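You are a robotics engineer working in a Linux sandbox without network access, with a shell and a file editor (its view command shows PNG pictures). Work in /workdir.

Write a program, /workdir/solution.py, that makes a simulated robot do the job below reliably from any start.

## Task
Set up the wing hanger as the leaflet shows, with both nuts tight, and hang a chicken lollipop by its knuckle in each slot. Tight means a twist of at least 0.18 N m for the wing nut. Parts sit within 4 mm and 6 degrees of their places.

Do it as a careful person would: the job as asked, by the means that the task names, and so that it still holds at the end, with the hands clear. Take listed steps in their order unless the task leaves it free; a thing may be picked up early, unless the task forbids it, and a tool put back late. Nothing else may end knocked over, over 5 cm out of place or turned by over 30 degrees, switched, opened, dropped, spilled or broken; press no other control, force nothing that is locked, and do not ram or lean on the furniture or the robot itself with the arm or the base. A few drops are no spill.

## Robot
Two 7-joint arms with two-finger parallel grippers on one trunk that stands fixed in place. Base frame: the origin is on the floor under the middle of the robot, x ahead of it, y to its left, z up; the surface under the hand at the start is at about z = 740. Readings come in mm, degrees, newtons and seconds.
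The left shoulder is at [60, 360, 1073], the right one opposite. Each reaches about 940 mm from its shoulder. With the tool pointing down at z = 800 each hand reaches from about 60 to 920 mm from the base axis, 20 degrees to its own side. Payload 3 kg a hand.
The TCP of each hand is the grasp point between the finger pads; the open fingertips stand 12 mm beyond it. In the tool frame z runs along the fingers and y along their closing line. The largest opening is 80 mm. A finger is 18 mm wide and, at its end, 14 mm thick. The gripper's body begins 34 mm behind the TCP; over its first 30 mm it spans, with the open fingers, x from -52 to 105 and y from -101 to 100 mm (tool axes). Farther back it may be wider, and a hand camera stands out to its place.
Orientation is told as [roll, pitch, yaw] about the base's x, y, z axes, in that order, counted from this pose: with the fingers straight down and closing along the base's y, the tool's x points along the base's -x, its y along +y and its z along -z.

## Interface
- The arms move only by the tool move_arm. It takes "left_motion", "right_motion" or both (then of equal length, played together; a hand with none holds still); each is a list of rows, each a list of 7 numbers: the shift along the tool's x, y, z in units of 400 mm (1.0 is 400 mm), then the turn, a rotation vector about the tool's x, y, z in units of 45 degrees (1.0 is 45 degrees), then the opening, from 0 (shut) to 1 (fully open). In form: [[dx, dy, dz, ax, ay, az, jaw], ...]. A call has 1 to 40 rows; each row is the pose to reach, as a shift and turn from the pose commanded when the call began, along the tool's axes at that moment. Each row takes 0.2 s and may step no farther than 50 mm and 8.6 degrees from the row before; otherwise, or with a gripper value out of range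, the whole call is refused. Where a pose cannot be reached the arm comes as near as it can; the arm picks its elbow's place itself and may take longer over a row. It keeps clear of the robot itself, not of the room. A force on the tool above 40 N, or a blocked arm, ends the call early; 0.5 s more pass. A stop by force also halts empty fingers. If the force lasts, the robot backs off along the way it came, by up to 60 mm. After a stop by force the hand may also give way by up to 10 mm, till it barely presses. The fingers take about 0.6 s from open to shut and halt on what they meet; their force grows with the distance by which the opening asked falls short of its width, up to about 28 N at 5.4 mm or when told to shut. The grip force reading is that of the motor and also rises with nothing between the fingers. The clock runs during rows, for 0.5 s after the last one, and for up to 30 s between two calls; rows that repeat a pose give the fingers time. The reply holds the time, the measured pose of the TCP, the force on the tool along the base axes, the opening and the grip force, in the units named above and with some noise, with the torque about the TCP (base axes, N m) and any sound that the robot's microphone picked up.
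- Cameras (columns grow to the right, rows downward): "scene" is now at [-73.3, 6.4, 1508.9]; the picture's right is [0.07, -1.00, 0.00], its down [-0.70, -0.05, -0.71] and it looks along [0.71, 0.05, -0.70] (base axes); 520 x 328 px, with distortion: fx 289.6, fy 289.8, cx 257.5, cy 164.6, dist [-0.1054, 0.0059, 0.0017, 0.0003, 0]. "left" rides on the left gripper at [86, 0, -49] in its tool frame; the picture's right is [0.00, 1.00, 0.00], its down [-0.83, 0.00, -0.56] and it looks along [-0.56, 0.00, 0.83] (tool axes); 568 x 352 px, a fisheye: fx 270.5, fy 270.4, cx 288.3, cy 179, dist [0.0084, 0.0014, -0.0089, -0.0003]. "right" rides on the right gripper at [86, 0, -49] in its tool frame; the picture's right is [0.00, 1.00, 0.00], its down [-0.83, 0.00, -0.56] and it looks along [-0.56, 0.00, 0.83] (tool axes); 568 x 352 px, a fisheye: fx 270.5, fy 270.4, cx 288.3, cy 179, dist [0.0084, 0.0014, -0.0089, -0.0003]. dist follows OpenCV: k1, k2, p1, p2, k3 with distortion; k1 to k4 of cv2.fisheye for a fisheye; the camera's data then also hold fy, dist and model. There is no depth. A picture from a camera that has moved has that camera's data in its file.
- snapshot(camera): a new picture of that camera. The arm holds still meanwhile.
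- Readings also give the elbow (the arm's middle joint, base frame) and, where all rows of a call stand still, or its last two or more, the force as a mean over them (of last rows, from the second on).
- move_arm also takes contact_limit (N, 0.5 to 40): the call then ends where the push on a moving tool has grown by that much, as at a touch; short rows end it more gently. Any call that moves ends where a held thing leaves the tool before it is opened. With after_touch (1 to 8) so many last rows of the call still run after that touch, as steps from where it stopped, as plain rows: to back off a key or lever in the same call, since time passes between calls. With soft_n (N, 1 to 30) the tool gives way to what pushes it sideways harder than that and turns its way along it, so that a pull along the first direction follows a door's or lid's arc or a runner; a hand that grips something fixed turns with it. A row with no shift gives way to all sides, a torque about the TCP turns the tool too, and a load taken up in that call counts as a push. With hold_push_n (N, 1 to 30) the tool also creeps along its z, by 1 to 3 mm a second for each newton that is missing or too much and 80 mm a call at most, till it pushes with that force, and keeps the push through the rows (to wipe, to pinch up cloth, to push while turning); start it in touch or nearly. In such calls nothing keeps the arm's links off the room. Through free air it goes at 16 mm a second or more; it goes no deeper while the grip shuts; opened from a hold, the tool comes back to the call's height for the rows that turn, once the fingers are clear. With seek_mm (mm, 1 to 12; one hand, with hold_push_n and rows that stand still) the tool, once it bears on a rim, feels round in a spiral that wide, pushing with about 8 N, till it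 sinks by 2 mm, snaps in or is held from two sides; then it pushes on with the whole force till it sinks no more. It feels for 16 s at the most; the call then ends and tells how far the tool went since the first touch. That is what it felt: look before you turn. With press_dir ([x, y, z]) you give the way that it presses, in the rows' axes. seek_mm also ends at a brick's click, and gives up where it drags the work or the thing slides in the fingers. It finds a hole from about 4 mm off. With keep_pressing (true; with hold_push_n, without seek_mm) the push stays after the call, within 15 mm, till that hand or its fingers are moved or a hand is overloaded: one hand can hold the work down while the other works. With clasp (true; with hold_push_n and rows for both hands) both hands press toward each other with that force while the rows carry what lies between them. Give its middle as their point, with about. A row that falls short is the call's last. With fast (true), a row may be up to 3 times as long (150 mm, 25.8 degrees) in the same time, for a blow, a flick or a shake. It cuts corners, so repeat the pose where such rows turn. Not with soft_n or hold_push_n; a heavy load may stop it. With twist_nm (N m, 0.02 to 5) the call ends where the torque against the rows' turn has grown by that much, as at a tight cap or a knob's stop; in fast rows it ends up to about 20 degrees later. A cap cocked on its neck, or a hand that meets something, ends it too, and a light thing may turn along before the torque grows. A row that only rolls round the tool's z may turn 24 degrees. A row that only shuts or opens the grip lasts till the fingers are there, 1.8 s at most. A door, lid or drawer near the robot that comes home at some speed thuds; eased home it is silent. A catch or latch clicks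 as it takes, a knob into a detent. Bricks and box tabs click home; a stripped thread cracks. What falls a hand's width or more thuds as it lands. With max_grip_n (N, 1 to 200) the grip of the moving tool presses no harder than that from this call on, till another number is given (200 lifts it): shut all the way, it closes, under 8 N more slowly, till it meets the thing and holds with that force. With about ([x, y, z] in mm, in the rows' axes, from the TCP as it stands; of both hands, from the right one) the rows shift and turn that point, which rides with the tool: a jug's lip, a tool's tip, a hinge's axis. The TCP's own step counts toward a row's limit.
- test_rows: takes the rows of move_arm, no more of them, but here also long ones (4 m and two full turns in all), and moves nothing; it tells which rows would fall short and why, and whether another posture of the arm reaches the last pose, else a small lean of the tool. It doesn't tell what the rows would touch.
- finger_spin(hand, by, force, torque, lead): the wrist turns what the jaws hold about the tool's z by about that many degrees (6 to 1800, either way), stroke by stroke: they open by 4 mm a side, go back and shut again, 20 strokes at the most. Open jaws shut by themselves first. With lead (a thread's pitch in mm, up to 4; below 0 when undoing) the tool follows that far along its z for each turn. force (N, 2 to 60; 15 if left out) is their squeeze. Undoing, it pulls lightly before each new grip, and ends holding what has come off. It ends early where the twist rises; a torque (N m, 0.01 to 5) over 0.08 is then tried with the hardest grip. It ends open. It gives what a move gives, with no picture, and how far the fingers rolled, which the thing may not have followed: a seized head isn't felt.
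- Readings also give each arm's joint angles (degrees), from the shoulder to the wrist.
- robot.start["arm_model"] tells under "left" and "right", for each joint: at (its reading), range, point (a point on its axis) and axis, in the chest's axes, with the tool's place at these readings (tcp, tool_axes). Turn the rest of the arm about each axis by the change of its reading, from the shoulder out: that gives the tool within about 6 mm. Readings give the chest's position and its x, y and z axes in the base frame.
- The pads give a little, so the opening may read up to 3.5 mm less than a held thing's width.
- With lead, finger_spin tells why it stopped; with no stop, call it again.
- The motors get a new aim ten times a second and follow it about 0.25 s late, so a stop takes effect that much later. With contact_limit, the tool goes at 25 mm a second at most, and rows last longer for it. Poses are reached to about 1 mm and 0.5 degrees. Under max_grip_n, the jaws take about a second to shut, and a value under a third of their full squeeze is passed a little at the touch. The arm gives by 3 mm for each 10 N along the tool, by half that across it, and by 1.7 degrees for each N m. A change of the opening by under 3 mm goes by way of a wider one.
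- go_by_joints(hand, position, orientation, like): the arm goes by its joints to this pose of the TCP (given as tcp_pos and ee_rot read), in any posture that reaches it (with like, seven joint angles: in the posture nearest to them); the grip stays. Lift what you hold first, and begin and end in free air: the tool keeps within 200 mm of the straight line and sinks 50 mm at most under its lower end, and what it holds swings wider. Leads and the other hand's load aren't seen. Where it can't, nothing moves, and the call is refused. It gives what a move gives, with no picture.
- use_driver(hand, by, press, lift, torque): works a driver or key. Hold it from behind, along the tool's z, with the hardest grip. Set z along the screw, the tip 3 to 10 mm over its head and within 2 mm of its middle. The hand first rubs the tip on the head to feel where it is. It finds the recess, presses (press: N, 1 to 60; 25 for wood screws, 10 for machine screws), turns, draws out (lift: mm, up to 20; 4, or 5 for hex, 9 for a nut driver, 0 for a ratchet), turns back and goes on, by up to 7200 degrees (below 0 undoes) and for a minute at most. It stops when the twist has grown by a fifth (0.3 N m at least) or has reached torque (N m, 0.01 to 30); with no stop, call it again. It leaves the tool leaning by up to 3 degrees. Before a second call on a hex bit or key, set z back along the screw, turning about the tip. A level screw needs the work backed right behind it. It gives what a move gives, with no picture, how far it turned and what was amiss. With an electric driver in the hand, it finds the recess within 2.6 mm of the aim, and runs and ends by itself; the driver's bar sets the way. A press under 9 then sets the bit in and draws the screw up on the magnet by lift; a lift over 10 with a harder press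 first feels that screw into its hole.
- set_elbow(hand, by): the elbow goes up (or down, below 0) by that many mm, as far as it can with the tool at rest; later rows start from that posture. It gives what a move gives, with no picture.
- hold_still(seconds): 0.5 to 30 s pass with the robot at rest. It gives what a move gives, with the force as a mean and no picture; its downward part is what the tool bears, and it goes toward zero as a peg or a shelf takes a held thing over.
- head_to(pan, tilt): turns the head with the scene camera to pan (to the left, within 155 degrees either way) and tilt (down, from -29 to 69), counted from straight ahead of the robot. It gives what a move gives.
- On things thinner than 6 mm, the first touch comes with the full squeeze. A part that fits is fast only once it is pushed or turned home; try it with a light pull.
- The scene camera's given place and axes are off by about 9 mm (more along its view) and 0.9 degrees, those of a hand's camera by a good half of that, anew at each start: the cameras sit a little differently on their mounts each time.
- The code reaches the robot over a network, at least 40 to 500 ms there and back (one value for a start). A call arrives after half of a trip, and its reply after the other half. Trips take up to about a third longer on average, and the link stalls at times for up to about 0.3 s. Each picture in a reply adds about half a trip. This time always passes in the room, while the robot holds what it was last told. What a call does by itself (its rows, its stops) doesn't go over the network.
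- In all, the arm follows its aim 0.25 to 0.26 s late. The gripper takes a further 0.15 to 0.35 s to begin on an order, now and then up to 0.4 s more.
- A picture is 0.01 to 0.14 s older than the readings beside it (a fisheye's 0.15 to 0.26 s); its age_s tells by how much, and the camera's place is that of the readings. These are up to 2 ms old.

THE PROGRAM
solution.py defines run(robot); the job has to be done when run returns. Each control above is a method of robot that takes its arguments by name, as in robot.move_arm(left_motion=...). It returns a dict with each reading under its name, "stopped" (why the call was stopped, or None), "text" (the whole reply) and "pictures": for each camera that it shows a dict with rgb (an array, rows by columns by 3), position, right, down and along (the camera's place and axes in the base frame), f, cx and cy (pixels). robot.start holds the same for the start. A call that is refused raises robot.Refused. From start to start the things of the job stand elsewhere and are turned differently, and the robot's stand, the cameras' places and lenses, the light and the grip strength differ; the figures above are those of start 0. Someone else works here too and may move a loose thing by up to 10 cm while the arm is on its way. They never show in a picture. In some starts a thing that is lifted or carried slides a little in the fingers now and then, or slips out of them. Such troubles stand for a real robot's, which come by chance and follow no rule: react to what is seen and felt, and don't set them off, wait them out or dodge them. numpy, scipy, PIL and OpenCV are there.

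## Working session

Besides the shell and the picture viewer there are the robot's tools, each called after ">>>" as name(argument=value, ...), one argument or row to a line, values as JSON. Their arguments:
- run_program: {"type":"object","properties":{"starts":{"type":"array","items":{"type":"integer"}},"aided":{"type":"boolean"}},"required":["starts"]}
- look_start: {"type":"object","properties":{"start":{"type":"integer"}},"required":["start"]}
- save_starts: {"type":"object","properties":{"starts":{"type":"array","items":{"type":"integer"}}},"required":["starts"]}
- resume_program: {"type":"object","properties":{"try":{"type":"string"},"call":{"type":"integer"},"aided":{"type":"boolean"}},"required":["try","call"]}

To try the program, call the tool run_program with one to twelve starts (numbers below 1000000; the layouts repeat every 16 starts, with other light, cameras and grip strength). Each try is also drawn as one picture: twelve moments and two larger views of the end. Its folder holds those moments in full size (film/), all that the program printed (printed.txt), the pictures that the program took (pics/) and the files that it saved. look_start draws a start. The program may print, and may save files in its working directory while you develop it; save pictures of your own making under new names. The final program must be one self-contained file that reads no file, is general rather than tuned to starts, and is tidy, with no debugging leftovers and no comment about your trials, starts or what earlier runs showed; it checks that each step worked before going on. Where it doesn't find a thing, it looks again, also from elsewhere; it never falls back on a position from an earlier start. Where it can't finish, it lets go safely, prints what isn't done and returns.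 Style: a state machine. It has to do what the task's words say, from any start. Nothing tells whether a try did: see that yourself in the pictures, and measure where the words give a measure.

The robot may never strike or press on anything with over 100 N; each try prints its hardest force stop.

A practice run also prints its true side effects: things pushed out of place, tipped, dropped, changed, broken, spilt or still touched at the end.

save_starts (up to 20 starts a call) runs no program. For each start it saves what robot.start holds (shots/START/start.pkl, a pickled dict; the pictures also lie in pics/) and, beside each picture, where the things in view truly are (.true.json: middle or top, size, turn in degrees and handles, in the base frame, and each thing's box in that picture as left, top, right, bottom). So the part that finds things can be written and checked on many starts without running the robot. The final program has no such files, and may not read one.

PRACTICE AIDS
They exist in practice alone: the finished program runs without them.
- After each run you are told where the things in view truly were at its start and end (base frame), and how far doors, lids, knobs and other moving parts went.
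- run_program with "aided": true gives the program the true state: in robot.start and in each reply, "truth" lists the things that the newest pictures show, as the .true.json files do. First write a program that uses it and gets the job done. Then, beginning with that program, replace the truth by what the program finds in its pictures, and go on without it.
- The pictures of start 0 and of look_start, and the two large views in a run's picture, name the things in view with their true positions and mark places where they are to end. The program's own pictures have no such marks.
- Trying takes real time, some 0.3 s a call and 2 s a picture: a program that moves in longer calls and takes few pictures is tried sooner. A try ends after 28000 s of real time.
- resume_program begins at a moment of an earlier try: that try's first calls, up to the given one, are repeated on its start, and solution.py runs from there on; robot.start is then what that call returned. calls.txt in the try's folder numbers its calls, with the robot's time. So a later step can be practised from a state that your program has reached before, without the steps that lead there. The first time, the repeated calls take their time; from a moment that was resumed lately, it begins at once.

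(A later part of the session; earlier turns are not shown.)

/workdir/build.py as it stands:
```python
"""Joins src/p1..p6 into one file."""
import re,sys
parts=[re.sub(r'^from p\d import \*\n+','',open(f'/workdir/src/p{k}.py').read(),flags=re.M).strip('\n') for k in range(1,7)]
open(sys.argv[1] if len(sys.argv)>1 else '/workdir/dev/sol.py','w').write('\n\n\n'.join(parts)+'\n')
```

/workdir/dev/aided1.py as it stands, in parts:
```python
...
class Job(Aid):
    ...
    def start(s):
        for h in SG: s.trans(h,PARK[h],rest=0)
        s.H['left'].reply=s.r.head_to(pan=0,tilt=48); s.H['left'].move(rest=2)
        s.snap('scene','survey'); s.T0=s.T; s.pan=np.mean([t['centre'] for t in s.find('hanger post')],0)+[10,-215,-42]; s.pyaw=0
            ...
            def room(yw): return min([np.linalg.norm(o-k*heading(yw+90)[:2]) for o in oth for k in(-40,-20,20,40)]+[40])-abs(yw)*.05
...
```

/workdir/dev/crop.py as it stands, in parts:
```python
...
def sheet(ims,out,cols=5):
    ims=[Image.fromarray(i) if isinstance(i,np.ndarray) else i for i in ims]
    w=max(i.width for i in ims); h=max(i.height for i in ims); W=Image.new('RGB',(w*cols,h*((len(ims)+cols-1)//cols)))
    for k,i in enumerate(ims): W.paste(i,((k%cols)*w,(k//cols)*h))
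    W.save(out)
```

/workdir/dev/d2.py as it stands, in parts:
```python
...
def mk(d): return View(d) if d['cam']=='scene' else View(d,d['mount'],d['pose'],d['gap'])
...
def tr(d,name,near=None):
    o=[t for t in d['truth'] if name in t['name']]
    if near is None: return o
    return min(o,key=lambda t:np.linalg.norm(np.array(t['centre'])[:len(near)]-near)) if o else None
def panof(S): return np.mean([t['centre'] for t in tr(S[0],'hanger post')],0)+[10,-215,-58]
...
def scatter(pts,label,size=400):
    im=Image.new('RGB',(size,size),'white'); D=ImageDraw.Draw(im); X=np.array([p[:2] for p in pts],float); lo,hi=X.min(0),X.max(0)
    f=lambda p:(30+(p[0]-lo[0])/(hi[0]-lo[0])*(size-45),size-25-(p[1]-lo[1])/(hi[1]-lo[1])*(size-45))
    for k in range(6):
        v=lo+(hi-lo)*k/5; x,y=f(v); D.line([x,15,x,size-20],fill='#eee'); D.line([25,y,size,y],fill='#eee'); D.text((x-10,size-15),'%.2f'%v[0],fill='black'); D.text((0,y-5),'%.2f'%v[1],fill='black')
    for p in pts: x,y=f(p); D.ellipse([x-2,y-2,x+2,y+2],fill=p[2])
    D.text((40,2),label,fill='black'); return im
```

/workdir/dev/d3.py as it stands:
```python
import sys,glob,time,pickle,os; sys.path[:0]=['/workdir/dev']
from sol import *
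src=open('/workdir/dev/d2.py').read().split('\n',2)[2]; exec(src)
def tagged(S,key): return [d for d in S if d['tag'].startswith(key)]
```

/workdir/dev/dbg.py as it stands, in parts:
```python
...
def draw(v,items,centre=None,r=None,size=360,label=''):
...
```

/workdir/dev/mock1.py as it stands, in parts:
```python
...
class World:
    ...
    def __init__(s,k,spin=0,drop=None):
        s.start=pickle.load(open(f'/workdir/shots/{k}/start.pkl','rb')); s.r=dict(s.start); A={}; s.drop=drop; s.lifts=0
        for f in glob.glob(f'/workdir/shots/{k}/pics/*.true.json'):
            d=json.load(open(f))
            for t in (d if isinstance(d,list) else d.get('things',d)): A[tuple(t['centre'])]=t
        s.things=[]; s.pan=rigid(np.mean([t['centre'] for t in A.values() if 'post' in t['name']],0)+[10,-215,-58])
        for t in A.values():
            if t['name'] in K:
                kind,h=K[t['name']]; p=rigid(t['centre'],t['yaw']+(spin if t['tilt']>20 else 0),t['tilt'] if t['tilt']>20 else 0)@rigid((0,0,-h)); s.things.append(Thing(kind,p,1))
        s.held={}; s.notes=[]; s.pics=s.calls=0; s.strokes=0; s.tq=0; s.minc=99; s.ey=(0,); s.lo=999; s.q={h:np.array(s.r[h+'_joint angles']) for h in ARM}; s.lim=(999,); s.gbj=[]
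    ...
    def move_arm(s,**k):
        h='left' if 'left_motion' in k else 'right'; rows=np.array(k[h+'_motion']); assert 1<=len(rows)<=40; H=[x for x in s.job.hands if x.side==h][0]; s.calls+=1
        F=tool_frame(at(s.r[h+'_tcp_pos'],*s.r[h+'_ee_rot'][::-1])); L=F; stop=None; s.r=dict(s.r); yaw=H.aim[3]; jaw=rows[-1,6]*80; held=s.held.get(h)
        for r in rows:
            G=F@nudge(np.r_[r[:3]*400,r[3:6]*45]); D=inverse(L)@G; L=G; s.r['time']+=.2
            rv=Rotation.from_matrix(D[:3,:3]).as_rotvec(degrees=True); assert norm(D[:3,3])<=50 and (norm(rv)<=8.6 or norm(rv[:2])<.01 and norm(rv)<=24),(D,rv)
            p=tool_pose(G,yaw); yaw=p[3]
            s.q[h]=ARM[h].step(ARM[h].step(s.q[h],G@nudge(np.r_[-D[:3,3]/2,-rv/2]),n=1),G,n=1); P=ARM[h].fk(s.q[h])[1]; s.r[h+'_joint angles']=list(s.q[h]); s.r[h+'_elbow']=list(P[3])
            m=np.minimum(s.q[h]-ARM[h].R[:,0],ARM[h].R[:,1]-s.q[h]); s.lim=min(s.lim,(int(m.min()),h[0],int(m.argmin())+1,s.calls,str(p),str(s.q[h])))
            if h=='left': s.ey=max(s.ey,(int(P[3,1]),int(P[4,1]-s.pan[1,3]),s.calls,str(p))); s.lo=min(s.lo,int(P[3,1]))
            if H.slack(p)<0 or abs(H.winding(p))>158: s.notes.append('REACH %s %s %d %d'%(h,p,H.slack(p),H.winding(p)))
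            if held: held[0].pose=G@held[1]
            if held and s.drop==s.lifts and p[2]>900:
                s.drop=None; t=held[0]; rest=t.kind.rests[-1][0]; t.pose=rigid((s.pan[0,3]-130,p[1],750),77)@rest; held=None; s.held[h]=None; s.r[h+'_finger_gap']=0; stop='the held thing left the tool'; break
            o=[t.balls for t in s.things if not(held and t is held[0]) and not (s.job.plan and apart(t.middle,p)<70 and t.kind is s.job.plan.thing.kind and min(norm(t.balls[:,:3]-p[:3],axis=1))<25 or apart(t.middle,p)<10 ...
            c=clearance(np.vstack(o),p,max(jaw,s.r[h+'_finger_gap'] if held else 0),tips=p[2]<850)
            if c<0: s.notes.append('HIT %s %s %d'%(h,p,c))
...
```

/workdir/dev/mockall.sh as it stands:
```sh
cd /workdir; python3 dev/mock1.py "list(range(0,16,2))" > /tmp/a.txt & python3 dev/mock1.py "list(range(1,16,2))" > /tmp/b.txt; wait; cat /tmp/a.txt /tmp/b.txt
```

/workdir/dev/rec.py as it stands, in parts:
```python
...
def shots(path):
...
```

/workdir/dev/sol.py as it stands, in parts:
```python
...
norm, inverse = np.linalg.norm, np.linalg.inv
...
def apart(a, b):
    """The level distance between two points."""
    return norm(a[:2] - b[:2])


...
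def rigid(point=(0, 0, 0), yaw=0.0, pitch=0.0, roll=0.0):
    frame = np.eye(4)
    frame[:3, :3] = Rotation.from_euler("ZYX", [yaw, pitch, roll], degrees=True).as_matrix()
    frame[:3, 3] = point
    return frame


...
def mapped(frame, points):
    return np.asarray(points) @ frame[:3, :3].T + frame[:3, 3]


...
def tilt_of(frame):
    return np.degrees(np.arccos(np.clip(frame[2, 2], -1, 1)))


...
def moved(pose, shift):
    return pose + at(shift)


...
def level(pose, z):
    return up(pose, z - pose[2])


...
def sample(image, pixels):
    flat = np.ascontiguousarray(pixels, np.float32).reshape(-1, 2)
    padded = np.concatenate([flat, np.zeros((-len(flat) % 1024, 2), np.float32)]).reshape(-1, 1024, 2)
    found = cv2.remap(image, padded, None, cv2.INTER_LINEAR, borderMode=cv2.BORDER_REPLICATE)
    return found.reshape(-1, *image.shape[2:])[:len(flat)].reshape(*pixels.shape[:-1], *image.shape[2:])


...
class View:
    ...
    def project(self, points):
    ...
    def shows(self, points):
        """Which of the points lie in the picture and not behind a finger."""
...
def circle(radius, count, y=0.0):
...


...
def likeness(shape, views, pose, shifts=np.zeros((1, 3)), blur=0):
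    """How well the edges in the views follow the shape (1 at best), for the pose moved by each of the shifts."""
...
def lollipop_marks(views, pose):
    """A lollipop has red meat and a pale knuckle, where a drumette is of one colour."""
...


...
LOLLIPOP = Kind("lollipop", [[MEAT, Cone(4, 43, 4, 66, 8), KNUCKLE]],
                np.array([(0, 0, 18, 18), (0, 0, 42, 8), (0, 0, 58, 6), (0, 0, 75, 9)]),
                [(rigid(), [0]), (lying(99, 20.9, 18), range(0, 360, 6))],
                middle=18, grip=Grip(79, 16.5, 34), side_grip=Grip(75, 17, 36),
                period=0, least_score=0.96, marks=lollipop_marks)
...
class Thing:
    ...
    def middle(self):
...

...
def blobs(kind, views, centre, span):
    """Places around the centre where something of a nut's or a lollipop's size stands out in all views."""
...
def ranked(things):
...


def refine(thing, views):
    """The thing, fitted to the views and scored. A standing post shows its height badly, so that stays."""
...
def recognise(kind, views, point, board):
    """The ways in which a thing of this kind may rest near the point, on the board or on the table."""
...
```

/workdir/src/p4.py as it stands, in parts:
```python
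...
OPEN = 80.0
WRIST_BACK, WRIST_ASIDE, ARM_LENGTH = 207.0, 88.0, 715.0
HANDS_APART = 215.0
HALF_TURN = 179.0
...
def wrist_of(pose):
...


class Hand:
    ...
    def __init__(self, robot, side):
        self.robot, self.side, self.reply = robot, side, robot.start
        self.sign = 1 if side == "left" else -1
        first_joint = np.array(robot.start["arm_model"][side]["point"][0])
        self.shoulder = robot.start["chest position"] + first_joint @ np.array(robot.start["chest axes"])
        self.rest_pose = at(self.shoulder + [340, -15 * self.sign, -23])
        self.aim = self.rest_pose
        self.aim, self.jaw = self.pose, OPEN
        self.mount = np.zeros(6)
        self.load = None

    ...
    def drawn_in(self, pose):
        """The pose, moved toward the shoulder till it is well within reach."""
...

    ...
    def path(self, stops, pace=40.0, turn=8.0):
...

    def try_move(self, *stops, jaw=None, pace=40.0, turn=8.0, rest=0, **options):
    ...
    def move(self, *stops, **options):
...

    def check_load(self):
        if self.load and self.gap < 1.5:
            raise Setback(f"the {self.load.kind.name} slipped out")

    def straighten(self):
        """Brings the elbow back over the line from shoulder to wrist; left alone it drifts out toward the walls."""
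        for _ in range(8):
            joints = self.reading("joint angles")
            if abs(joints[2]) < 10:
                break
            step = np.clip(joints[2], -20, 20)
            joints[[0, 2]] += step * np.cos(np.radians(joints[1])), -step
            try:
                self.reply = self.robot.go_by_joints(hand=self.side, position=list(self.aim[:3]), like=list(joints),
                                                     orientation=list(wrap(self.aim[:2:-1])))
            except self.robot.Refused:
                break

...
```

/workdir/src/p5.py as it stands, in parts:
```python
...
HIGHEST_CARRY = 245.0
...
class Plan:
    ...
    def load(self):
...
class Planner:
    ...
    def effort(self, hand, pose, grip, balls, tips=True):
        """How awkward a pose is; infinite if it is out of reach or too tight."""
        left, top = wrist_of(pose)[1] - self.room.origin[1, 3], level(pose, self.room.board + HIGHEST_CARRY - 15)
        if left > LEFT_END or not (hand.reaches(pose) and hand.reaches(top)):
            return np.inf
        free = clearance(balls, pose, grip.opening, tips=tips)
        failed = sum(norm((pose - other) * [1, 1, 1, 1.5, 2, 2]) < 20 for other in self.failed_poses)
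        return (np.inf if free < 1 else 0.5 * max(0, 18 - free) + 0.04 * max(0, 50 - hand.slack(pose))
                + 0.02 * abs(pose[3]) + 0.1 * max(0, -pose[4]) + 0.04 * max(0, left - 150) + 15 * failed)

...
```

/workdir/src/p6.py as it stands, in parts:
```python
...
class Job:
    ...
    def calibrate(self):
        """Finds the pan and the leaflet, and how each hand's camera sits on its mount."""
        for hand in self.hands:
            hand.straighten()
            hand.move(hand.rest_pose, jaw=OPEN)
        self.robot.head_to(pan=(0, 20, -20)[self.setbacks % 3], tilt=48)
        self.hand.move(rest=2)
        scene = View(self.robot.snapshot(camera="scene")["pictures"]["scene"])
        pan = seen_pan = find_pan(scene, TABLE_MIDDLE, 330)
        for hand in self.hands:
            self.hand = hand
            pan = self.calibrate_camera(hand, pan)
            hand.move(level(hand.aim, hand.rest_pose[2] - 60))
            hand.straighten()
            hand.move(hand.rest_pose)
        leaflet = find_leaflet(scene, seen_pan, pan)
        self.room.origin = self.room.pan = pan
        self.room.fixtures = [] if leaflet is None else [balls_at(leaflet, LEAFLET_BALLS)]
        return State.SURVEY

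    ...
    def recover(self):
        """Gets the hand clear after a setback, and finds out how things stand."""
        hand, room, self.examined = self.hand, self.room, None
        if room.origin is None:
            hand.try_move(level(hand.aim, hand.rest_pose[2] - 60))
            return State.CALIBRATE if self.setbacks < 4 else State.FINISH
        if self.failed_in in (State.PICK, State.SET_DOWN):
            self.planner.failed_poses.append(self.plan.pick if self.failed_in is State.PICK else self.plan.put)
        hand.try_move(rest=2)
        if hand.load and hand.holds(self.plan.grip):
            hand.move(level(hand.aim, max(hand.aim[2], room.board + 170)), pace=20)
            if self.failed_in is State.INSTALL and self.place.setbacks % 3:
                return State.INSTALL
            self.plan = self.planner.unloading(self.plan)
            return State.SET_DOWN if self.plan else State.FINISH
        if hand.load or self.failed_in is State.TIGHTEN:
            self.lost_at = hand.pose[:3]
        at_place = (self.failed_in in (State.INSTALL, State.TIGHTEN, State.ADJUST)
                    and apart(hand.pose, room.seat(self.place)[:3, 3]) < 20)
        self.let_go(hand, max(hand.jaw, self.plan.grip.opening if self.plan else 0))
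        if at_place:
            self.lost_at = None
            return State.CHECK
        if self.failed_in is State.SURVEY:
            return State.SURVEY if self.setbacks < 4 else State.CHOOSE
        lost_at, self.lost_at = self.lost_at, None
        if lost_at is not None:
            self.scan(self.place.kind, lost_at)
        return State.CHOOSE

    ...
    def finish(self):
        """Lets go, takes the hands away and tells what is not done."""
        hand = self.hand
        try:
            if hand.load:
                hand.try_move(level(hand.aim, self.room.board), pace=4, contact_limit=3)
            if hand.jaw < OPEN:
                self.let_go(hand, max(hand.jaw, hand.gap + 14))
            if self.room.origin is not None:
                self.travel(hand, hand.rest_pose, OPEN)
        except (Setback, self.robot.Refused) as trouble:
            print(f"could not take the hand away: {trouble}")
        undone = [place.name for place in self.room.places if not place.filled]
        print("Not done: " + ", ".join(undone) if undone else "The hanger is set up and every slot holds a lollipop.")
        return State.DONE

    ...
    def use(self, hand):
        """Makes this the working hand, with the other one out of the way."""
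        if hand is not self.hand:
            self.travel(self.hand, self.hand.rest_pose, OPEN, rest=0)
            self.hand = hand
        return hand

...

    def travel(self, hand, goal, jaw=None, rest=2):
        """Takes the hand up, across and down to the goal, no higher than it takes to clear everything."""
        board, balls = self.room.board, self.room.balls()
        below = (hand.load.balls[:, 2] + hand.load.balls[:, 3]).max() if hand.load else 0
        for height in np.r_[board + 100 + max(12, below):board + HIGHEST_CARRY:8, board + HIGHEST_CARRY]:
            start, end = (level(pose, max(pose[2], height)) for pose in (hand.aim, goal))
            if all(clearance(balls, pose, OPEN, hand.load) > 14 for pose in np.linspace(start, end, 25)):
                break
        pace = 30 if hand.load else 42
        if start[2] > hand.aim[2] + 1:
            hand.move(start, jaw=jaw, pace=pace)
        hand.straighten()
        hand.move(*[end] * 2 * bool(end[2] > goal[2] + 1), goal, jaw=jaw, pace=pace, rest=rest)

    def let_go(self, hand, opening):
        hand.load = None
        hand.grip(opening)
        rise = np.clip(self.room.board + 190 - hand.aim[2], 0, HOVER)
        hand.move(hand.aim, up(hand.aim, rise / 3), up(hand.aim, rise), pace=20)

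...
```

```bash
cd /workdir; python3 - <<'E'
import sys; sys.path.insert(0,'dev'); from ed import sub
sub('src/p4.py',"[340, -15 * self.sign, -23]","[295, 15 * self.sign, -28]","HANDS_APART = 215.0","HANDS_APART = 205.0",
'''    def check_load(self''','''    def glide(self, *stops, jaw=None, rest=0):
        """Moves through free air in legs, and keeps the elbow in between them."""
        poses = self.path(stops, 30 if self.load else 42)
        legs = np.array_split(poses, int(np.ceil(len(poses) / 6)))
        for leg in legs:
            self.straighten()
            self.move(*leg, jaw=jaw, pace=45, turn=8.3, rest=rest if leg is legs[-1] else 0)

    def check_load(self''')
s=open('src/p6.py').read()
old=s[s.index("        pace = 30 if hand.load"):s.index("    def let_go")]
sub('src/p6.py',old,'''        if start[2] > hand.aim[2] + 1:
            hand.move(start, jaw=jaw, pace=30)
        hand.glide(*[end] * 2 * bool(end[2] > goal[2] + 1), goal, jaw=jaw, rest=rest)

''',"""            hand.straighten()
            hand.move(hand.drawn_in(moved(pose, pan[:3, 3])), rest=2)
""","""            hand.glide(hand.drawn_in(moved(pose, pan[:3, 3])), rest=2)
""","""            hand.move(level(hand.aim, hand.rest_pose[2] - 60))
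            hand.straighten()
            hand.move(hand.rest_pose)
""","""            hand.glide(level(hand.aim, hand.rest_pose[2] - 60), hand.rest_pose)
""","""            hand.straighten()
            hand.move(hand.rest_pose, jaw=OPEN)
""","""            hand.glide(hand.rest_pose, jaw=OPEN)
""")
sub('dev/mock1.py',"t['yaw']+(spin if t['tilt']>20 else 0)","t['yaw']+(spin-90 if t['tilt']>20 else 0)",",str(p),str(s.q[h])))","))")
E
python3 build.py; bash dev/mockall.sh | cut -c1-220
```

```text
0 0 [730.  60.] 935s 508 calls 119 pics cpu 60 Ln~relay(31,0>0,0) Ln~stand(-91,0>90,58)    
     elbow 115 (421, 393, 239, '[615. 463. 746. -91.  -0.   0.]') wall-elbow 239 limit (10, 'l', 4, 2) gbj 18 [(15, 2, 915), (32, 2, 915)]
2 0 [680. -40.] 1069s 576 calls 125 pics cpu 60 Rl~lay(54,0>0,0) Rl~stand(0,-21>-90,77) Rl~lay(22,-36>-29,-35) Rl~stand(0,-21>-90,77)    
     elbow 165 (424, 427, 50, '[ 355.  375. 1045.   -0.    0.    0.]') wall-elbow 136 limit (-12, 'r', 7, 530) gbj 52 [(15, 2, 915), (34, 2, 915)]
4 0 [730. -90.] 937s 507 calls 119 pics cpu 47 Rl~lay(85,0>0,0) Rl~stand(0,-22>-90,77)    
     elbow 160 (389, 447, 39, '[ 384.  348. 1040.   -7.   -0.   -0.]') wall-elbow 121 limit (10, 'l', 4, 3) gbj 24 [(15, 2, 915), (33, 2, 915)]
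6 0 [680. -40.] 899s 486 calls 116 pics cpu 50 Ln~relay(-20,0>0,0)    
     elbow 122 (427, 428, 140, '[ 355.  375. 1045.   -0.    0.    0.]') wall-elbow 133 limit (9, 'l', 4, 228) gbj 23 [(15, 2, 915), (33, 2, 915)]
8 0 [680.  60.] 851s 462 calls 113 pics cpu 42     
     elbow 115 (409, 324, 462, '[ 355.  375. 1045.    0.    0.   -0.]') wall-elbow 251 limit (8, 'l', 4, 127) gbj 18 [(16, 2, 915), (34, 2, 915)]
10 0 [580.  60.] 943s 511 calls 119 pics cpu 47 Rl~lay(47,0>90,0) Ll~stand(-90,-22>90,77)    
     elbow 126 (426, 327, 349, '[ 355.  375. 1045.    0.    0.    0.]') wall-elbow 234 limit (2, 'l', 4, 205) gbj 30 [(16, 2, 915), (7, 0, 1015)]
12 0 [580.  10.] 946s 512 calls 119 pics cpu 43 Rl~lay(-68,0>0,0) Rl~stand(0,-22>-90,77)    
     elbow 158 (431, 379, 337, '[ 355.  375. 1045.    0.    0.    0.]') wall-elbow 179 limit (-18, 'r', 7, 463) gbj 34 [(17, 1, 915), (25, 1, 990)]
14 0 [680.  10.] 1001s 540 calls 122 pics cpu 45 Ln~stand(-181,0>90,58) Rl~lay(18,-12>105,-11) Ll~stand(-90,-22>90,77)    
     elbow 158 (419, 376, 534, '[ 355.  375. 1045.    0.    0.    0.]') wall-elbow 191 limit (10, 'l', 4, 3) gbj 29 [(15, 2, 915), (33, 2, 915)]
1 0 [580.  10.] 883s 478 calls 113 pics cpu 46     
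     elbow 113 (429, 346, 49, '[ 359.  336. 1034.   -0.    1.    0.]') wall-elbow 181 limit (-1, 'l', 4, 131) gbj 34 [(17, 1, 915), (34, 1, 915)]
3 0 [730.  10.] 870s 470 calls 113 pics cpu 44   ['REACH right [476. 210. 862.   0.   0.   0.] 0 -98'] 1 
     elbow 153 (410, 373, 123, '[ 355.  375. 1045.    0.    0.    0.]') wall-elbow 200 limit (9, 'r', 4, 124) gbj 18 [(16, 2, 915), (32, 2, 915)]
5 0 [580.  60.] 943s 510 calls 119 pics cpu 49 Rl~lay(98,0>0,0) Rl~stand(0,-21>-90,77)    
     elbow 130 (420, 326, 510, '[ 355.  375. 1045.    0.    0.    0.]') wall-elbow 240 limit (-2, 'r', 7, 466) gbj 31 [(17, 2, 915), (360, 1, 961)]
7 0 [730.  10.] 899s 487 calls 116 pics cpu 47 Ln~relay(-69,0>0,0)    
     elbow 138 (417, 375, 48, '[ 355.  375. 1045.   -0.    0.    0.]') wall-elbow 193 limit (10, 'l', 4, 3) gbj 18 [(15, 2, 915), (32, 2, 915)]
9 0 [630.  10.] 891s 483 calls 116 pics cpu 48 Ln~stand(-90,0>90,58)    
     elbow 153 (434, 379, 50, '[ 355.  375. 1045.   -0.    0.    0.]') wall-elbow 176 limit (3, 'l', 4, 126) gbj 20 [(15, 2, 915), (33, 2, 915)]
11 0 [730.  60.] 903s 491 calls 116 pics cpu 42 Ln~relay(-44,0>0,0)    
     elbow 130 (410, 324, 144, '[ 355.  375. 1045.    0.    0.    0.]') wall-elbow 250 limit (10, 'l', 4, 4) gbj 21 [(17, 2, 915), (35, 2, 915)]
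13 0 [730. -40.] 950s 513 calls 119 pics cpu 39 Rl~lay(70,0>0,0) Rl~stand(0,-22>-90,77)    
     elbow 123 (417, 425, 48, '[ 355.  375. 1045.    0.    0.   -0.]') wall-elbow 143 limit (10, 'l', 4, 3) gbj 23 [(15, 2, 915), (32, 2, 915)]
15 0 [680. 110.] 1039s 559 calls 122 pics cpu 56 Ln~stand(-96,0>90,58) Rl~lay(26,-36>15,-36) Rl~stand(0,-20>-90,77)    
     elbow 131 (450, 385, 221, '[544. 510. 746. -96.  -0.   0.]') wall-elbow 260 limit (10, 'l', 4, 2) gbj 53 [(16, 2, 915), (34, 2, 915)]
```

```bash
cd /workdir; python3 - <<'E'
import sys; sys.path.insert(0,'dev'); from ed import sub
sub('src/p4.py',"[295, 15 * self.sign, -28]","[285, 15 * self.sign, -33]",
'''    def check_load(self''','''    def park(self):
        """Goes to the pose of rest. It is reached from the front, which does not swing the elbow out."""
        self.glide(moved(level(self.aim, self.rest_pose[2] - 60), (0, 0, 0)), moved(self.rest_pose, (140, 0, 0)), jaw=OPEN)
        self.glide(self.rest_pose)

    def check_load(self''')
sub('src/p4.py',"""        self.glide(moved(level(self.aim, self.rest_pose[2] - 60), (0, 0, 0)), moved(self.rest_pose, (140, 0, 0)), jaw=OPEN)
""","""        risen = level(self.aim, max(self.aim[2], self.rest_pose[2] - 70))
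        self.glide(risen, risen, moved(self.rest_pose, (140, 0, 0)), jaw=OPEN)
""")
sub('src/p6.py',"            hand.glide(level(hand.aim, hand.rest_pose[2] - 60), hand.rest_pose)\n","            hand.park()\n",
"            hand.glide(hand.rest_pose, jaw=OPEN)\n","            hand.park()\n",
"""            if self.room.origin is not None:
                self.travel(hand, hand.rest_pose, OPEN)
""","""            hand.park()
""","            self.travel(self.hand, self.hand.rest_pose, OPEN, rest=0)\n","            self.hand.park()\n",
"""            hand.try_move(level(hand.aim, hand.rest_pose[2] - 60))
""","",
"goal, jaw=None, rest=2):","goal, jaw=None):","goal, jaw=jaw, rest=rest)","goal, jaw=jaw, rest=2)")
E
python3 build.py; bash dev/mockall.sh | cut -c1-220
```

```text
0 0 [730.  60.] 960s 521 calls 119 pics cpu 41 Ln~relay(31,0>0,0) Ln~stand(-91,0>90,58)    
     elbow 117 (423, 394, 246, '[615. 463. 746. -91.  -0.   0.]') wall-elbow 237 limit (8, 'l', 4, 4) gbj 22 [(17, 2, 915), (35, 2, 915)]
2 0 [680. -40.] 1105s 596 calls 125 pics cpu 38 Rl~lay(54,0>0,0) Rl~stand(0,-21>-90,77) Rl~lay(22,-36>-29,-35) Rl~stand(0,-21>-90,77)    
     elbow 168 (398, 421, 53, '[ 485.  375. 1040.    0.    0.   -0.]') wall-elbow 162 limit (-12, 'r', 7, 543) gbj 59 [(18, 2, 915), (36, 2, 915)]
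4 0 [730. -90.] 955s 518 calls 119 pics cpu 35 Rl~lay(85,0>0,0) Rl~stand(0,-22>-90,77)    
     elbow 160 (382, 467, 42, '[ 485.  375. 1040.    0.    0.   -0.]') wall-elbow 128 limit (8, 'l', 4, 5) gbj 27 [(17, 2, 915), (36, 2, 915)]
6 0 [680. -40.] 921s 499 calls 116 pics cpu 49 Ln~relay(-20,0>0,0)    
     elbow 126 (398, 421, 146, '[ 485.  375. 1040.   -0.    0.    0.]') wall-elbow 162 limit (7, 'l', 4, 236) gbj 23 [(17, 2, 915), (35, 2, 915)]
8 0 [680.  60.] 878s 477 calls 113 pics cpu 43     
     elbow 115 (391, 320, 53, '[ 485.  375. 1040.    0.    0.   -0.]') wall-elbow 269 limit (8, 'l', 4, 5) gbj 23 [(17, 2, 915), (36, 2, 915)]
10 0 [580.  60.] 977s 529 calls 119 pics cpu 48 Rl~lay(47,0>90,0) Ll~stand(-90,-22>90,77)    
     elbow 126 (394, 320, 361, '[ 485.  375. 1040.    0.    0.    0.]') wall-elbow 266 limit (2, 'l', 4, 217) gbj 39 [(20, 2, 915), (56, 1, 1040)]
12 0 [580.  10.] 970s 525 calls 119 pics cpu 50 Rl~lay(-68,0>0,0) Rl~stand(0,-22>-90,77)    
     elbow 163 (397, 371, 53, '[ 485.  375. 1040.    0.    0.   -0.]') wall-elbow 213 limit (-18, 'r', 7, 473) gbj 37 [(19, 1, 915), (38, 1, 915)]
14 0 [680.  10.] 1010s 546 calls 122 pics cpu 48 Ln~stand(-181,0>90,58) Rl~lay(18,-12>105,-11) Ll~stand(-90,-22>90,77)    
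     elbow 158 (388, 340, 484, '[ 358.  340. 1024.    0.    0.    0.]') wall-elbow 222 limit (8, 'l', 4, 5) gbj 25 [(17, 2, 915), (35, 2, 915)]
1 0 [580.  10.] 899s 487 calls 113 pics cpu 38     
     elbow 113 (397, 371, 52, '[ 485.  375. 1040.    0.    0.   -0.]') wall-elbow 213 limit (-1, 'l', 4, 134) gbj 33 [(19, 1, 915), (37, 1, 915)]
3 0 [730.  10.] 896s 484 calls 113 pics cpu 22     
     elbow 121 (390, 369, 131, '[ 485.  375. 1040.    0.    0.    0.]') wall-elbow 220 limit (8, 'l', 4, 6) gbj 21 [(18, 2, 915), (36, 2, 915)]
5 0 [580.  60.] 969s 524 calls 119 pics cpu 37 Rl~lay(98,0>0,0) Rl~stand(0,-21>-90,77)    
     elbow 118 (389, 319, 54, '[ 485.  375. 1040.    0.    0.   -0.]') wall-elbow 271 limit (-2, 'r', 7, 476) gbj 35 [(19, 2, 915), (55, 1, 1040)]
7 0 [730.  10.] 927s 502 calls 116 pics cpu 42 Ln~relay(-69,0>0,0)    
     elbow 133 (388, 369, 147, '[ 485.  375. 1040.   -0.    0.    0.]') wall-elbow 222 limit (8, 'l', 4, 5) gbj 22 [(17, 2, 915), (35, 2, 915)]
9 0 [630.  10.] 927s 502 calls 116 pics cpu 49 Ln~stand(-90,0>90,58)    
     elbow 146 (400, 372, 52, '[ 485.  375. 1040.    0.    0.   -0.]') wall-elbow 210 limit (3, 'l', 4, 131) gbj 29 [(17, 2, 915), (35, 2, 915)]
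11 0 [730.  60.] 928s 504 calls 116 pics cpu 46 Ln~relay(-44,0>0,0)    
     elbow 127 (390, 319, 148, '[ 485.  375. 1040.   -0.    0.    0.]') wall-elbow 270 limit (8, 'l', 4, 6) gbj 25 [(19, 2, 915), (38, 2, 915)]
13 0 [730. -40.] 982s 531 calls 119 pics cpu 46 Rl~lay(70,0>0,0) Rl~stand(0,-22>-90,77)    
     elbow 120 (393, 420, 54, '[ 485.  375. 1040.    0.    0.   -0.]') wall-elbow 167 limit (8, 'l', 4, 5) gbj 29 [(17, 2, 915), (37, 2, 915)]
15 0 [680. 110.] 1060s 572 calls 122 pics cpu 56 Ln~stand(-96,0>90,58) Rl~lay(26,-36>15,-36) Rl~stand(0,-20>-90,77)    
     elbow 133 (450, 385, 229, '[544. 510. 746. -96.  -0.   0.]') wall-elbow 260 limit (8, 'l', 4, 5) gbj 55 [(19, 2, 915), (39, 2, 915)]
```

```bash
cd /workdir; python3 - <<'E'
import sys; sys.path.insert(0,'dev'); from ed import sub
sub('src/p4.py',"for _ in range(8):","for _ in range(4):")
sub('src/p5.py',"""        left, top = wrist_of(pose)[1] - self.room.origin[1, 3], level(pose, self.room.board + HIGHEST_CARRY - 15)
""","""        wrist, top = wrist_of(pose), level(pose, self.room.board + HIGHEST_CARRY - 15)
        left, folded = wrist[1] - self.room.origin[1, 3], max(0, 520 - apart(wrist, hand.shoulder))
""","""+ 0.02 * abs(pose[3]) + 0.1 * max(0, -pose[4]) + 0.04 * max(0, left - 150) + 15 * failed)""",
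"""+ 0.02 * abs(pose[3]) + (0.1 + 0.0015 * folded) * max(0, -pose[4]) + 0.04 * max(0, left - 150)
                + 15 * failed)""")
E
python3 build.py; cat > dev/v1.py <<'E'
from d3 import *
ims=[]
for run in ('019_start36','019_start46','019_start34','022_start34','023_start36'):
    S=shots('/workdir/runs/'+run); z=750.
    D=[d for d in S if d['tag'].split()[0] in('survey','examine','recover')]
    for a,b in zip(D[::2],D[1::2]):
        vs=[mk(a),mk(b)]
        for t in tr(a,'lolli'):
            if t['tilt']<20: continue
            pose=rigid(t['centre'],t['yaw']-90,t['tilt'])@rigid((0,0,-42)); th=Thing(LOLLIPOP,pose)
            if not all(v.shows(th.middle) for v in vs): continue
            c=np.r_[th.middle[:2],z]; pts=blobs(LOLLIPOP,vs,c,40)
            R=ranked(recognise(LOLLIPOP,vs,pts[0],z)) if len(pts) else []
            r0=refine(th,vs)
            print(run,a['tag'][:7],a['call'],a['pose'][:3],np.array(t['centre']),'blob',[p[:2]-c[:2] for p in pts[:2]],'truth %.2f+%.2f'%(r0.score-lollipop_marks(vs,r0.pose),lollipop_marks(vs,r0.pose)),[('%.2f'%x.score,int(tilt_of(x.pose)),int(norm(x.pose[:3,3]-pose[:3,3]))) for x in R[:2]])
            if (not R or R[0].score<1.0) and len(ims)<12: ims+=[draw(v,[(LOLLIPOP.shape,r0.pose)],t['centre'],70,260,run+' %d'%a['call']) for v in vs]
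sheet(ims,'a.png',4)
E
cd dev; python3 v1.py
```

```text
019_start36 survey  50 [ 560.2 -277.   940. ] [ 599. -555.  754.] blob [array([-6.,  9.])] truth 0.51+0.60 [('1.05', 101, 5), ('1.03', 103, 13)]
019_start36 survey  54 [ 559.  -486.1  939.7] [ 599. -555.  754.] blob [array([-6.,  0.])] truth 0.59+0.47 [('1.05', 97, 3), ('1.00', 103, 12)]
019_start36 examine 66 [ 581.3 -517.1  862. ] [ 599. -555.  754.] blob [array([-9.,  0.])] truth 0.53+0.41 [('0.93', 99, 2), ('0.91', 103, 7)]
019_start36 recover 73 [ 581.  -572.   940.3] [ 599. -555.  754.] blob [array([-6.,  0.])] truth 0.62+0.49 [('1.10', 97, 3), ('1.03', 103, 13)]
019_start46 survey  37 [620.2 267.9 940.3] [ 866. -235.  754.] blob [array([-15.,  18.])] truth 0.41+0.43 [('0.97', 98, 30), ('0.95', 0, 23)]
019_start46 survey  50 [ 511.  -263.3  939.2] [ 866. -235.  754.] blob [array([-18.,  -3.])] truth 0.42+0.00 [('0.81', 101, 24), ('0.65', 0, 22)]
019_start46 survey  58 [ 731.2 -474.1  939.4] [ 866. -235.  754.] blob [array([-6., -6.])] truth 0.42+0.60 [('1.08', 97, 0), ('0.97', 102, 15)]
019_start46 survey  62 [ 731.4 -263.1  940.7] [ 866. -235.  754.] blob [array([-12.,   0.])] truth 0.46+0.60 [('1.06', 101, 3), ('1.04', 102, 10)]
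019_start46 examine 66 [ 820.6 -199.6  863.8] [ 866. -235.  754.] blob [array([-9.,  0.])] truth 0.55+0.60 [('1.14', 99, 0), ('1.13', 100, 1)]
019_start46 examine 85 [491.7 310.4 863.3] [510. 262. 764.] blob [array([0., 0.])] truth 0.57+0.36 [('0.92', 99, 1), ('0.91', 98, 1)]
019_start46 recover 92 [493.6 196.5 942. ] [510. 262. 764.] blob [array([3., 0.])] truth 0.61+0.40 [('1.04', 94, 6), ('1.02', 98, 0)]
019_start34 survey  50 [ 510.6 -313.8  941.3] [ 605. -512.  754.] blob [array([-9.,  6.])] truth 0.58+0.51 [('1.04', 96, 10), ('0.96', 99, 23)]
019_start34 survey  54 [ 512.9 -438.2  940.8] [ 605. -512.  754.] blob [array([-12.,   0.])] truth 0.56+0.42 [('0.95', 97, 10), ('0.86', 106, 17)]
019_start34 survey  58 [ 734.3 -523.1  941.1] [ 902. -427.  754.] blob [] truth 0.05+-0.72 []
019_start34 examine 66 [ 835.4 -374.5  861.3] [ 902. -427.  754.] blob [array([-39., -39.])] truth 0.08+-0.79 [('1.19', 97, 82), ('1.10', 99, 85)]
019_start34 examine 84 [528.2 343.4 863.5] [540. 291. 764.] blob [] truth 0.10+-0.56 []
019_start34 recover 92 [521.7 309.9 940.1] [540. 291. 764.] blob [] truth 0.11+-0.55 []
019_start34 examine 96 [525.3 256.7 860.8] [540. 291. 764.] blob [] truth 0.10+-0.60 []
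019_start34 recover 104 [522.4 308.3 940.2] [540. 291. 764.] blob [] truth 0.11+-0.52 []
019_start34 examine 108 [525.4 254.8 859.5] [540. 291. 764.] blob [] truth 0.11+-0.60 []
019_start34 recover 116 [523.6 307.9 940.6] [540. 291. 764.] blob [] truth 0.11+-0.57 []
019_start34 examine 120 [524.3 256.2 859.7] [540. 291. 764.] blob [] truth 0.12+-0.61 []
019_start34 recover 128 [522.6 309.1 941.9] [540. 291. 764.] blob [] truth 0.11+-0.56 []
019_start34 examine 132 [525.3 253.9 865.1] [540. 291. 764.] blob [] truth 0.11+-0.63 []
019_start34 recover 140 [521.6 310.9 940.8] [540. 291. 764.] blob [] truth 0.12+-0.54 []
019_start34 examine 144 [524.3 254.9 864. ] [540. 291. 764.] blob [] truth 0.11+-0.56 []
019_start34 recover 152 [523.2 310.3 939.7] [540. 291. 764.] blob [] truth 0.13+-0.52 []
022_start34 survey  50 [ 510.1 -313.3  941.6] [ 605. -512.  754.] blob [array([-9.,  6.])] truth 0.55+0.51 [('1.03', 97, 10), ('0.96', 99, 23)]
022_start34 survey  54 [ 511.3 -435.9  943. ] [ 605. -512.  754.] blob [array([-12.,   0.])] truth 0.57+0.43 [('0.97', 98, 10), ('0.91', 105, 17)]
022_start34 survey  58 [ 733.6 -523.1  941.5] [ 902. -427.  754.] blob [] truth 0.05+-0.74 []
022_start34 survey  62 [ 733.3 -311.7  944.9] [ 902. -427.  754.] blob [array([-39., -30.])] truth 0.18+-0.79 [('1.08', 97, 82), ('1.01', 100, 86)]
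022_start34 examine 66 [ 834.7 -375.   861.3] [ 902. -427.  754.] blob [array([-39., -39.])] truth 0.08+-0.79 [('1.18', 97, 82), ('1.11', 98, 86)]
022_start34 examine 84 [526.8 343.3 862.4] [546. 294. 764.] blob [] truth 0.11+-0.60 []
022_start34 recover 92 [526.1 313.3 941.2] [546. 294. 764.] blob [] truth 0.10+-0.53 []
023_start36 survey  58 [ 562.4 -276.6  939.7] [ 599. -555.  754.] blob [array([-6.,  9.])] truth 0.51+0.60 [('1.10', 99, 3), ('1.05', 102, 12)]
023_start36 survey  62 [ 560.5 -486.7  939.3] [ 599. -555.  754.] blob [array([-6.,  0.])] truth 0.58+0.47 [('1.04', 98, 3), ('0.99', 103, 11)]
```

View /workdir/v/a.png

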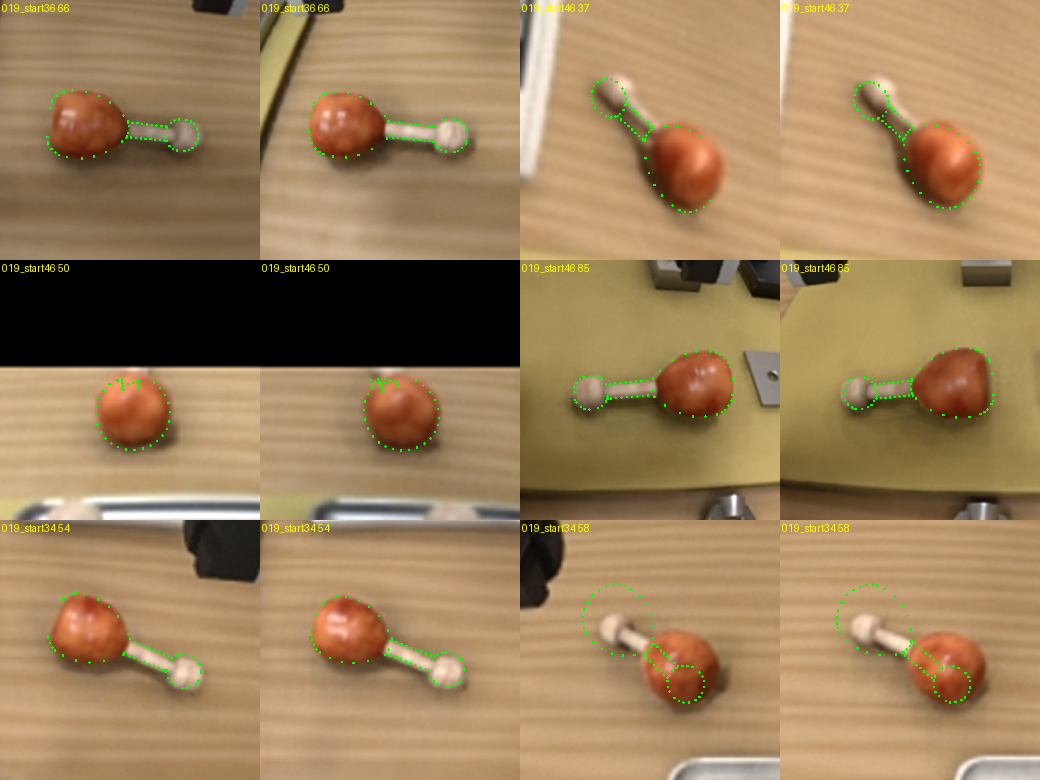

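```bash
cd /workdir; du -sh runs; for d in runs/*; do n=$(ls $d/shots*.pkl 2>/dev/null | wc -l); [ $n -gt 0 ] && echo -n "$(basename $d):$(du -cm $d/shots*.pkl | tail -1 | cut -f1) "; done; echo; cat > dev/v2.py <<'E'
from d3 import *
from multiprocessing import Pool
def feats(vs,pose):
    meat = mapped(pose, [(x, y, 14) for x, y in circle(8, 8)]); kn=mapped(pose, [(x, y, 76) for x, y in circle(4, 6)])
    def col(P):
        o=[np.median(sample(v.tone,v.project(P))[v.shows(P)],0) for v in vs if v.shows(P).any()]; return np.mean(o,0) if o else np.full(3,np.nan)
    return dict(meat=col(meat),kn=col(kn),L=[likeness([p],vs,pose)[0] for p in LOLLIPOP.shape],all=likeness(LOLLIPOP.shape,vs,pose)[0],marks=lollipop_marks(vs,pose))
def one(run):
    S=shots(run); out=[]
    D=[d for d in S if d['tag'].split()[0] in('survey','examine','recover','search') and d.get('truth')]
    if not D: return []
    pan=panof([d for d in S if len(tr(d,'hanger post'))==2])
    for a,b in zip(D[::2],D[1::2]):
        if a['tag']!=b['tag'] or a['cam']!=b['cam']: continue
        T=tr(a,'lolli')+tr(b,'lolli'); c=np.r_[(a['pose']+b['pose'])[:2]/2+[18,0],750.]
        if not(a['tag'].startswith('survey') and c[1]<pan[1]-100 or 'lolli' in a['tag'] and any(t['tilt']>20 for t in T)): continue
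        vs=[mk(a),mk(b)]
        for p in [p for p in blobs(LOLLIPOP,vs,c,170 if a['pose'][2]>920 else 95) if all(v.shows(p) for v in vs)][:10]:
            for k,th in enumerate(ranked(recognise(LOLLIPOP,vs,p,750.))):
                if not(-20<th.bottom-750<12): continue
                cen=mapped(th.pose,42*Z); t=min(T,key=lambda t:norm(cen-t['centre'])); e=norm(cen-t['centre'])
                out.append(dict(run=run[-11:],call=a['call'],high=a['pose'][2]>920,rank=k,score=th.score,tilt=tilt_of(th.pose),ttilt=t['tilt'],e=e,rel=th.middle-pan,off=apart(th.middle,c),pose=th.pose,**feats(vs,th.pose)))
    return out
if __name__=='__main__':
    R=[r for r in sorted(glob.glob('/workdir/runs/0*')) if glob.glob(r+'/shots*.pkl') and r[-11:][:3]>='015' or '/016_' in r]
    R=[r for r in sorted(glob.glob('/workdir/runs/0*')) if glob.glob(r+'/shots*.pkl') and os.path.basename(r)>='015' and '021_' not in r]
    with Pool(2) as P: O=sum(P.map(one,R,1),[])
    pickle.dump(O,open('/tmp/lol.pkl','wb')); print(len(O))
E
cd dev; time timeout 570 python3 v2.py
```

```text
1.3G	runs
004_start0:18 005_start0:15 006_start0:14 007_start0:7 008_start0:6 009_start0:5 009_start4:5 010_start0:2 011_start1:1 011_start3:1 011_start6:1 011_start7:1 012_start1:33 012_start3:36 012_start6:33 013_start0:7 013_start14:7 013_start4:23 013_start9:7 014_start11:1 014_start4:1 015_start16:0 015_start18:0 015_start19:0 015_start21:0 015_start25:0 015_start26:0 015_start30:0 015_start31:0 016_start16:25 016_start18:27 016_start19:25 016_start21:26 016_start25:25 016_start26:26 016_start30:26 016_start31:26 017_start16:37 017_start18:37 017_start8:37 019_start33:62 019_start34:33 019_start35:67 019_start36:19 019_start37:19 019_start38:67 019_start40:50 019_start42:19 019_start44:25 019_start45:22 019_start46:21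 019_start47:22 022_start34:21 023_start36:17 
1328
real	3m50.790s
user	7m20.289s
sys	0m1.689s
```

```bash
cd /workdir/dev; cat > v3.py <<'E'
from d3 import *
O=pickle.load(open('/tmp/lol.pkl','rb'))
for o in O: o['ok']=o['e']<9 and abs(o['tilt']-o['ttilt'])<20; o['near']=o['e']<60
col=lambda o:('green' if o['tilt']<25 else 'blue') if o['ok'] else 'orange' if o['near'] else 'red'
P=[o for o in O if np.isfinite(o['kn']).all() and np.isfinite(o['meat']).all()]
ims=[scatter([(o['all'],max(o['marks'],-.2),col(o)) for o in P],'edge vs marks',500),
 scatter([(o['all'],np.clip(o['meat'][1]-o['kn'][1],-.5,3),col(o)) for o in P],'edge vs red step',500),
 scatter([(o['L'][1],o['L'][2],col(o)) for o in P],'bone vs knuckle',500),
 scatter([(o['meat'][1],o['kn'][1],col(o)) for o in P],'meat red vs knuckle red',500)]
sheet(ims,'a.png',2)
E
python3 v3.py
```

```text
(no output)
```

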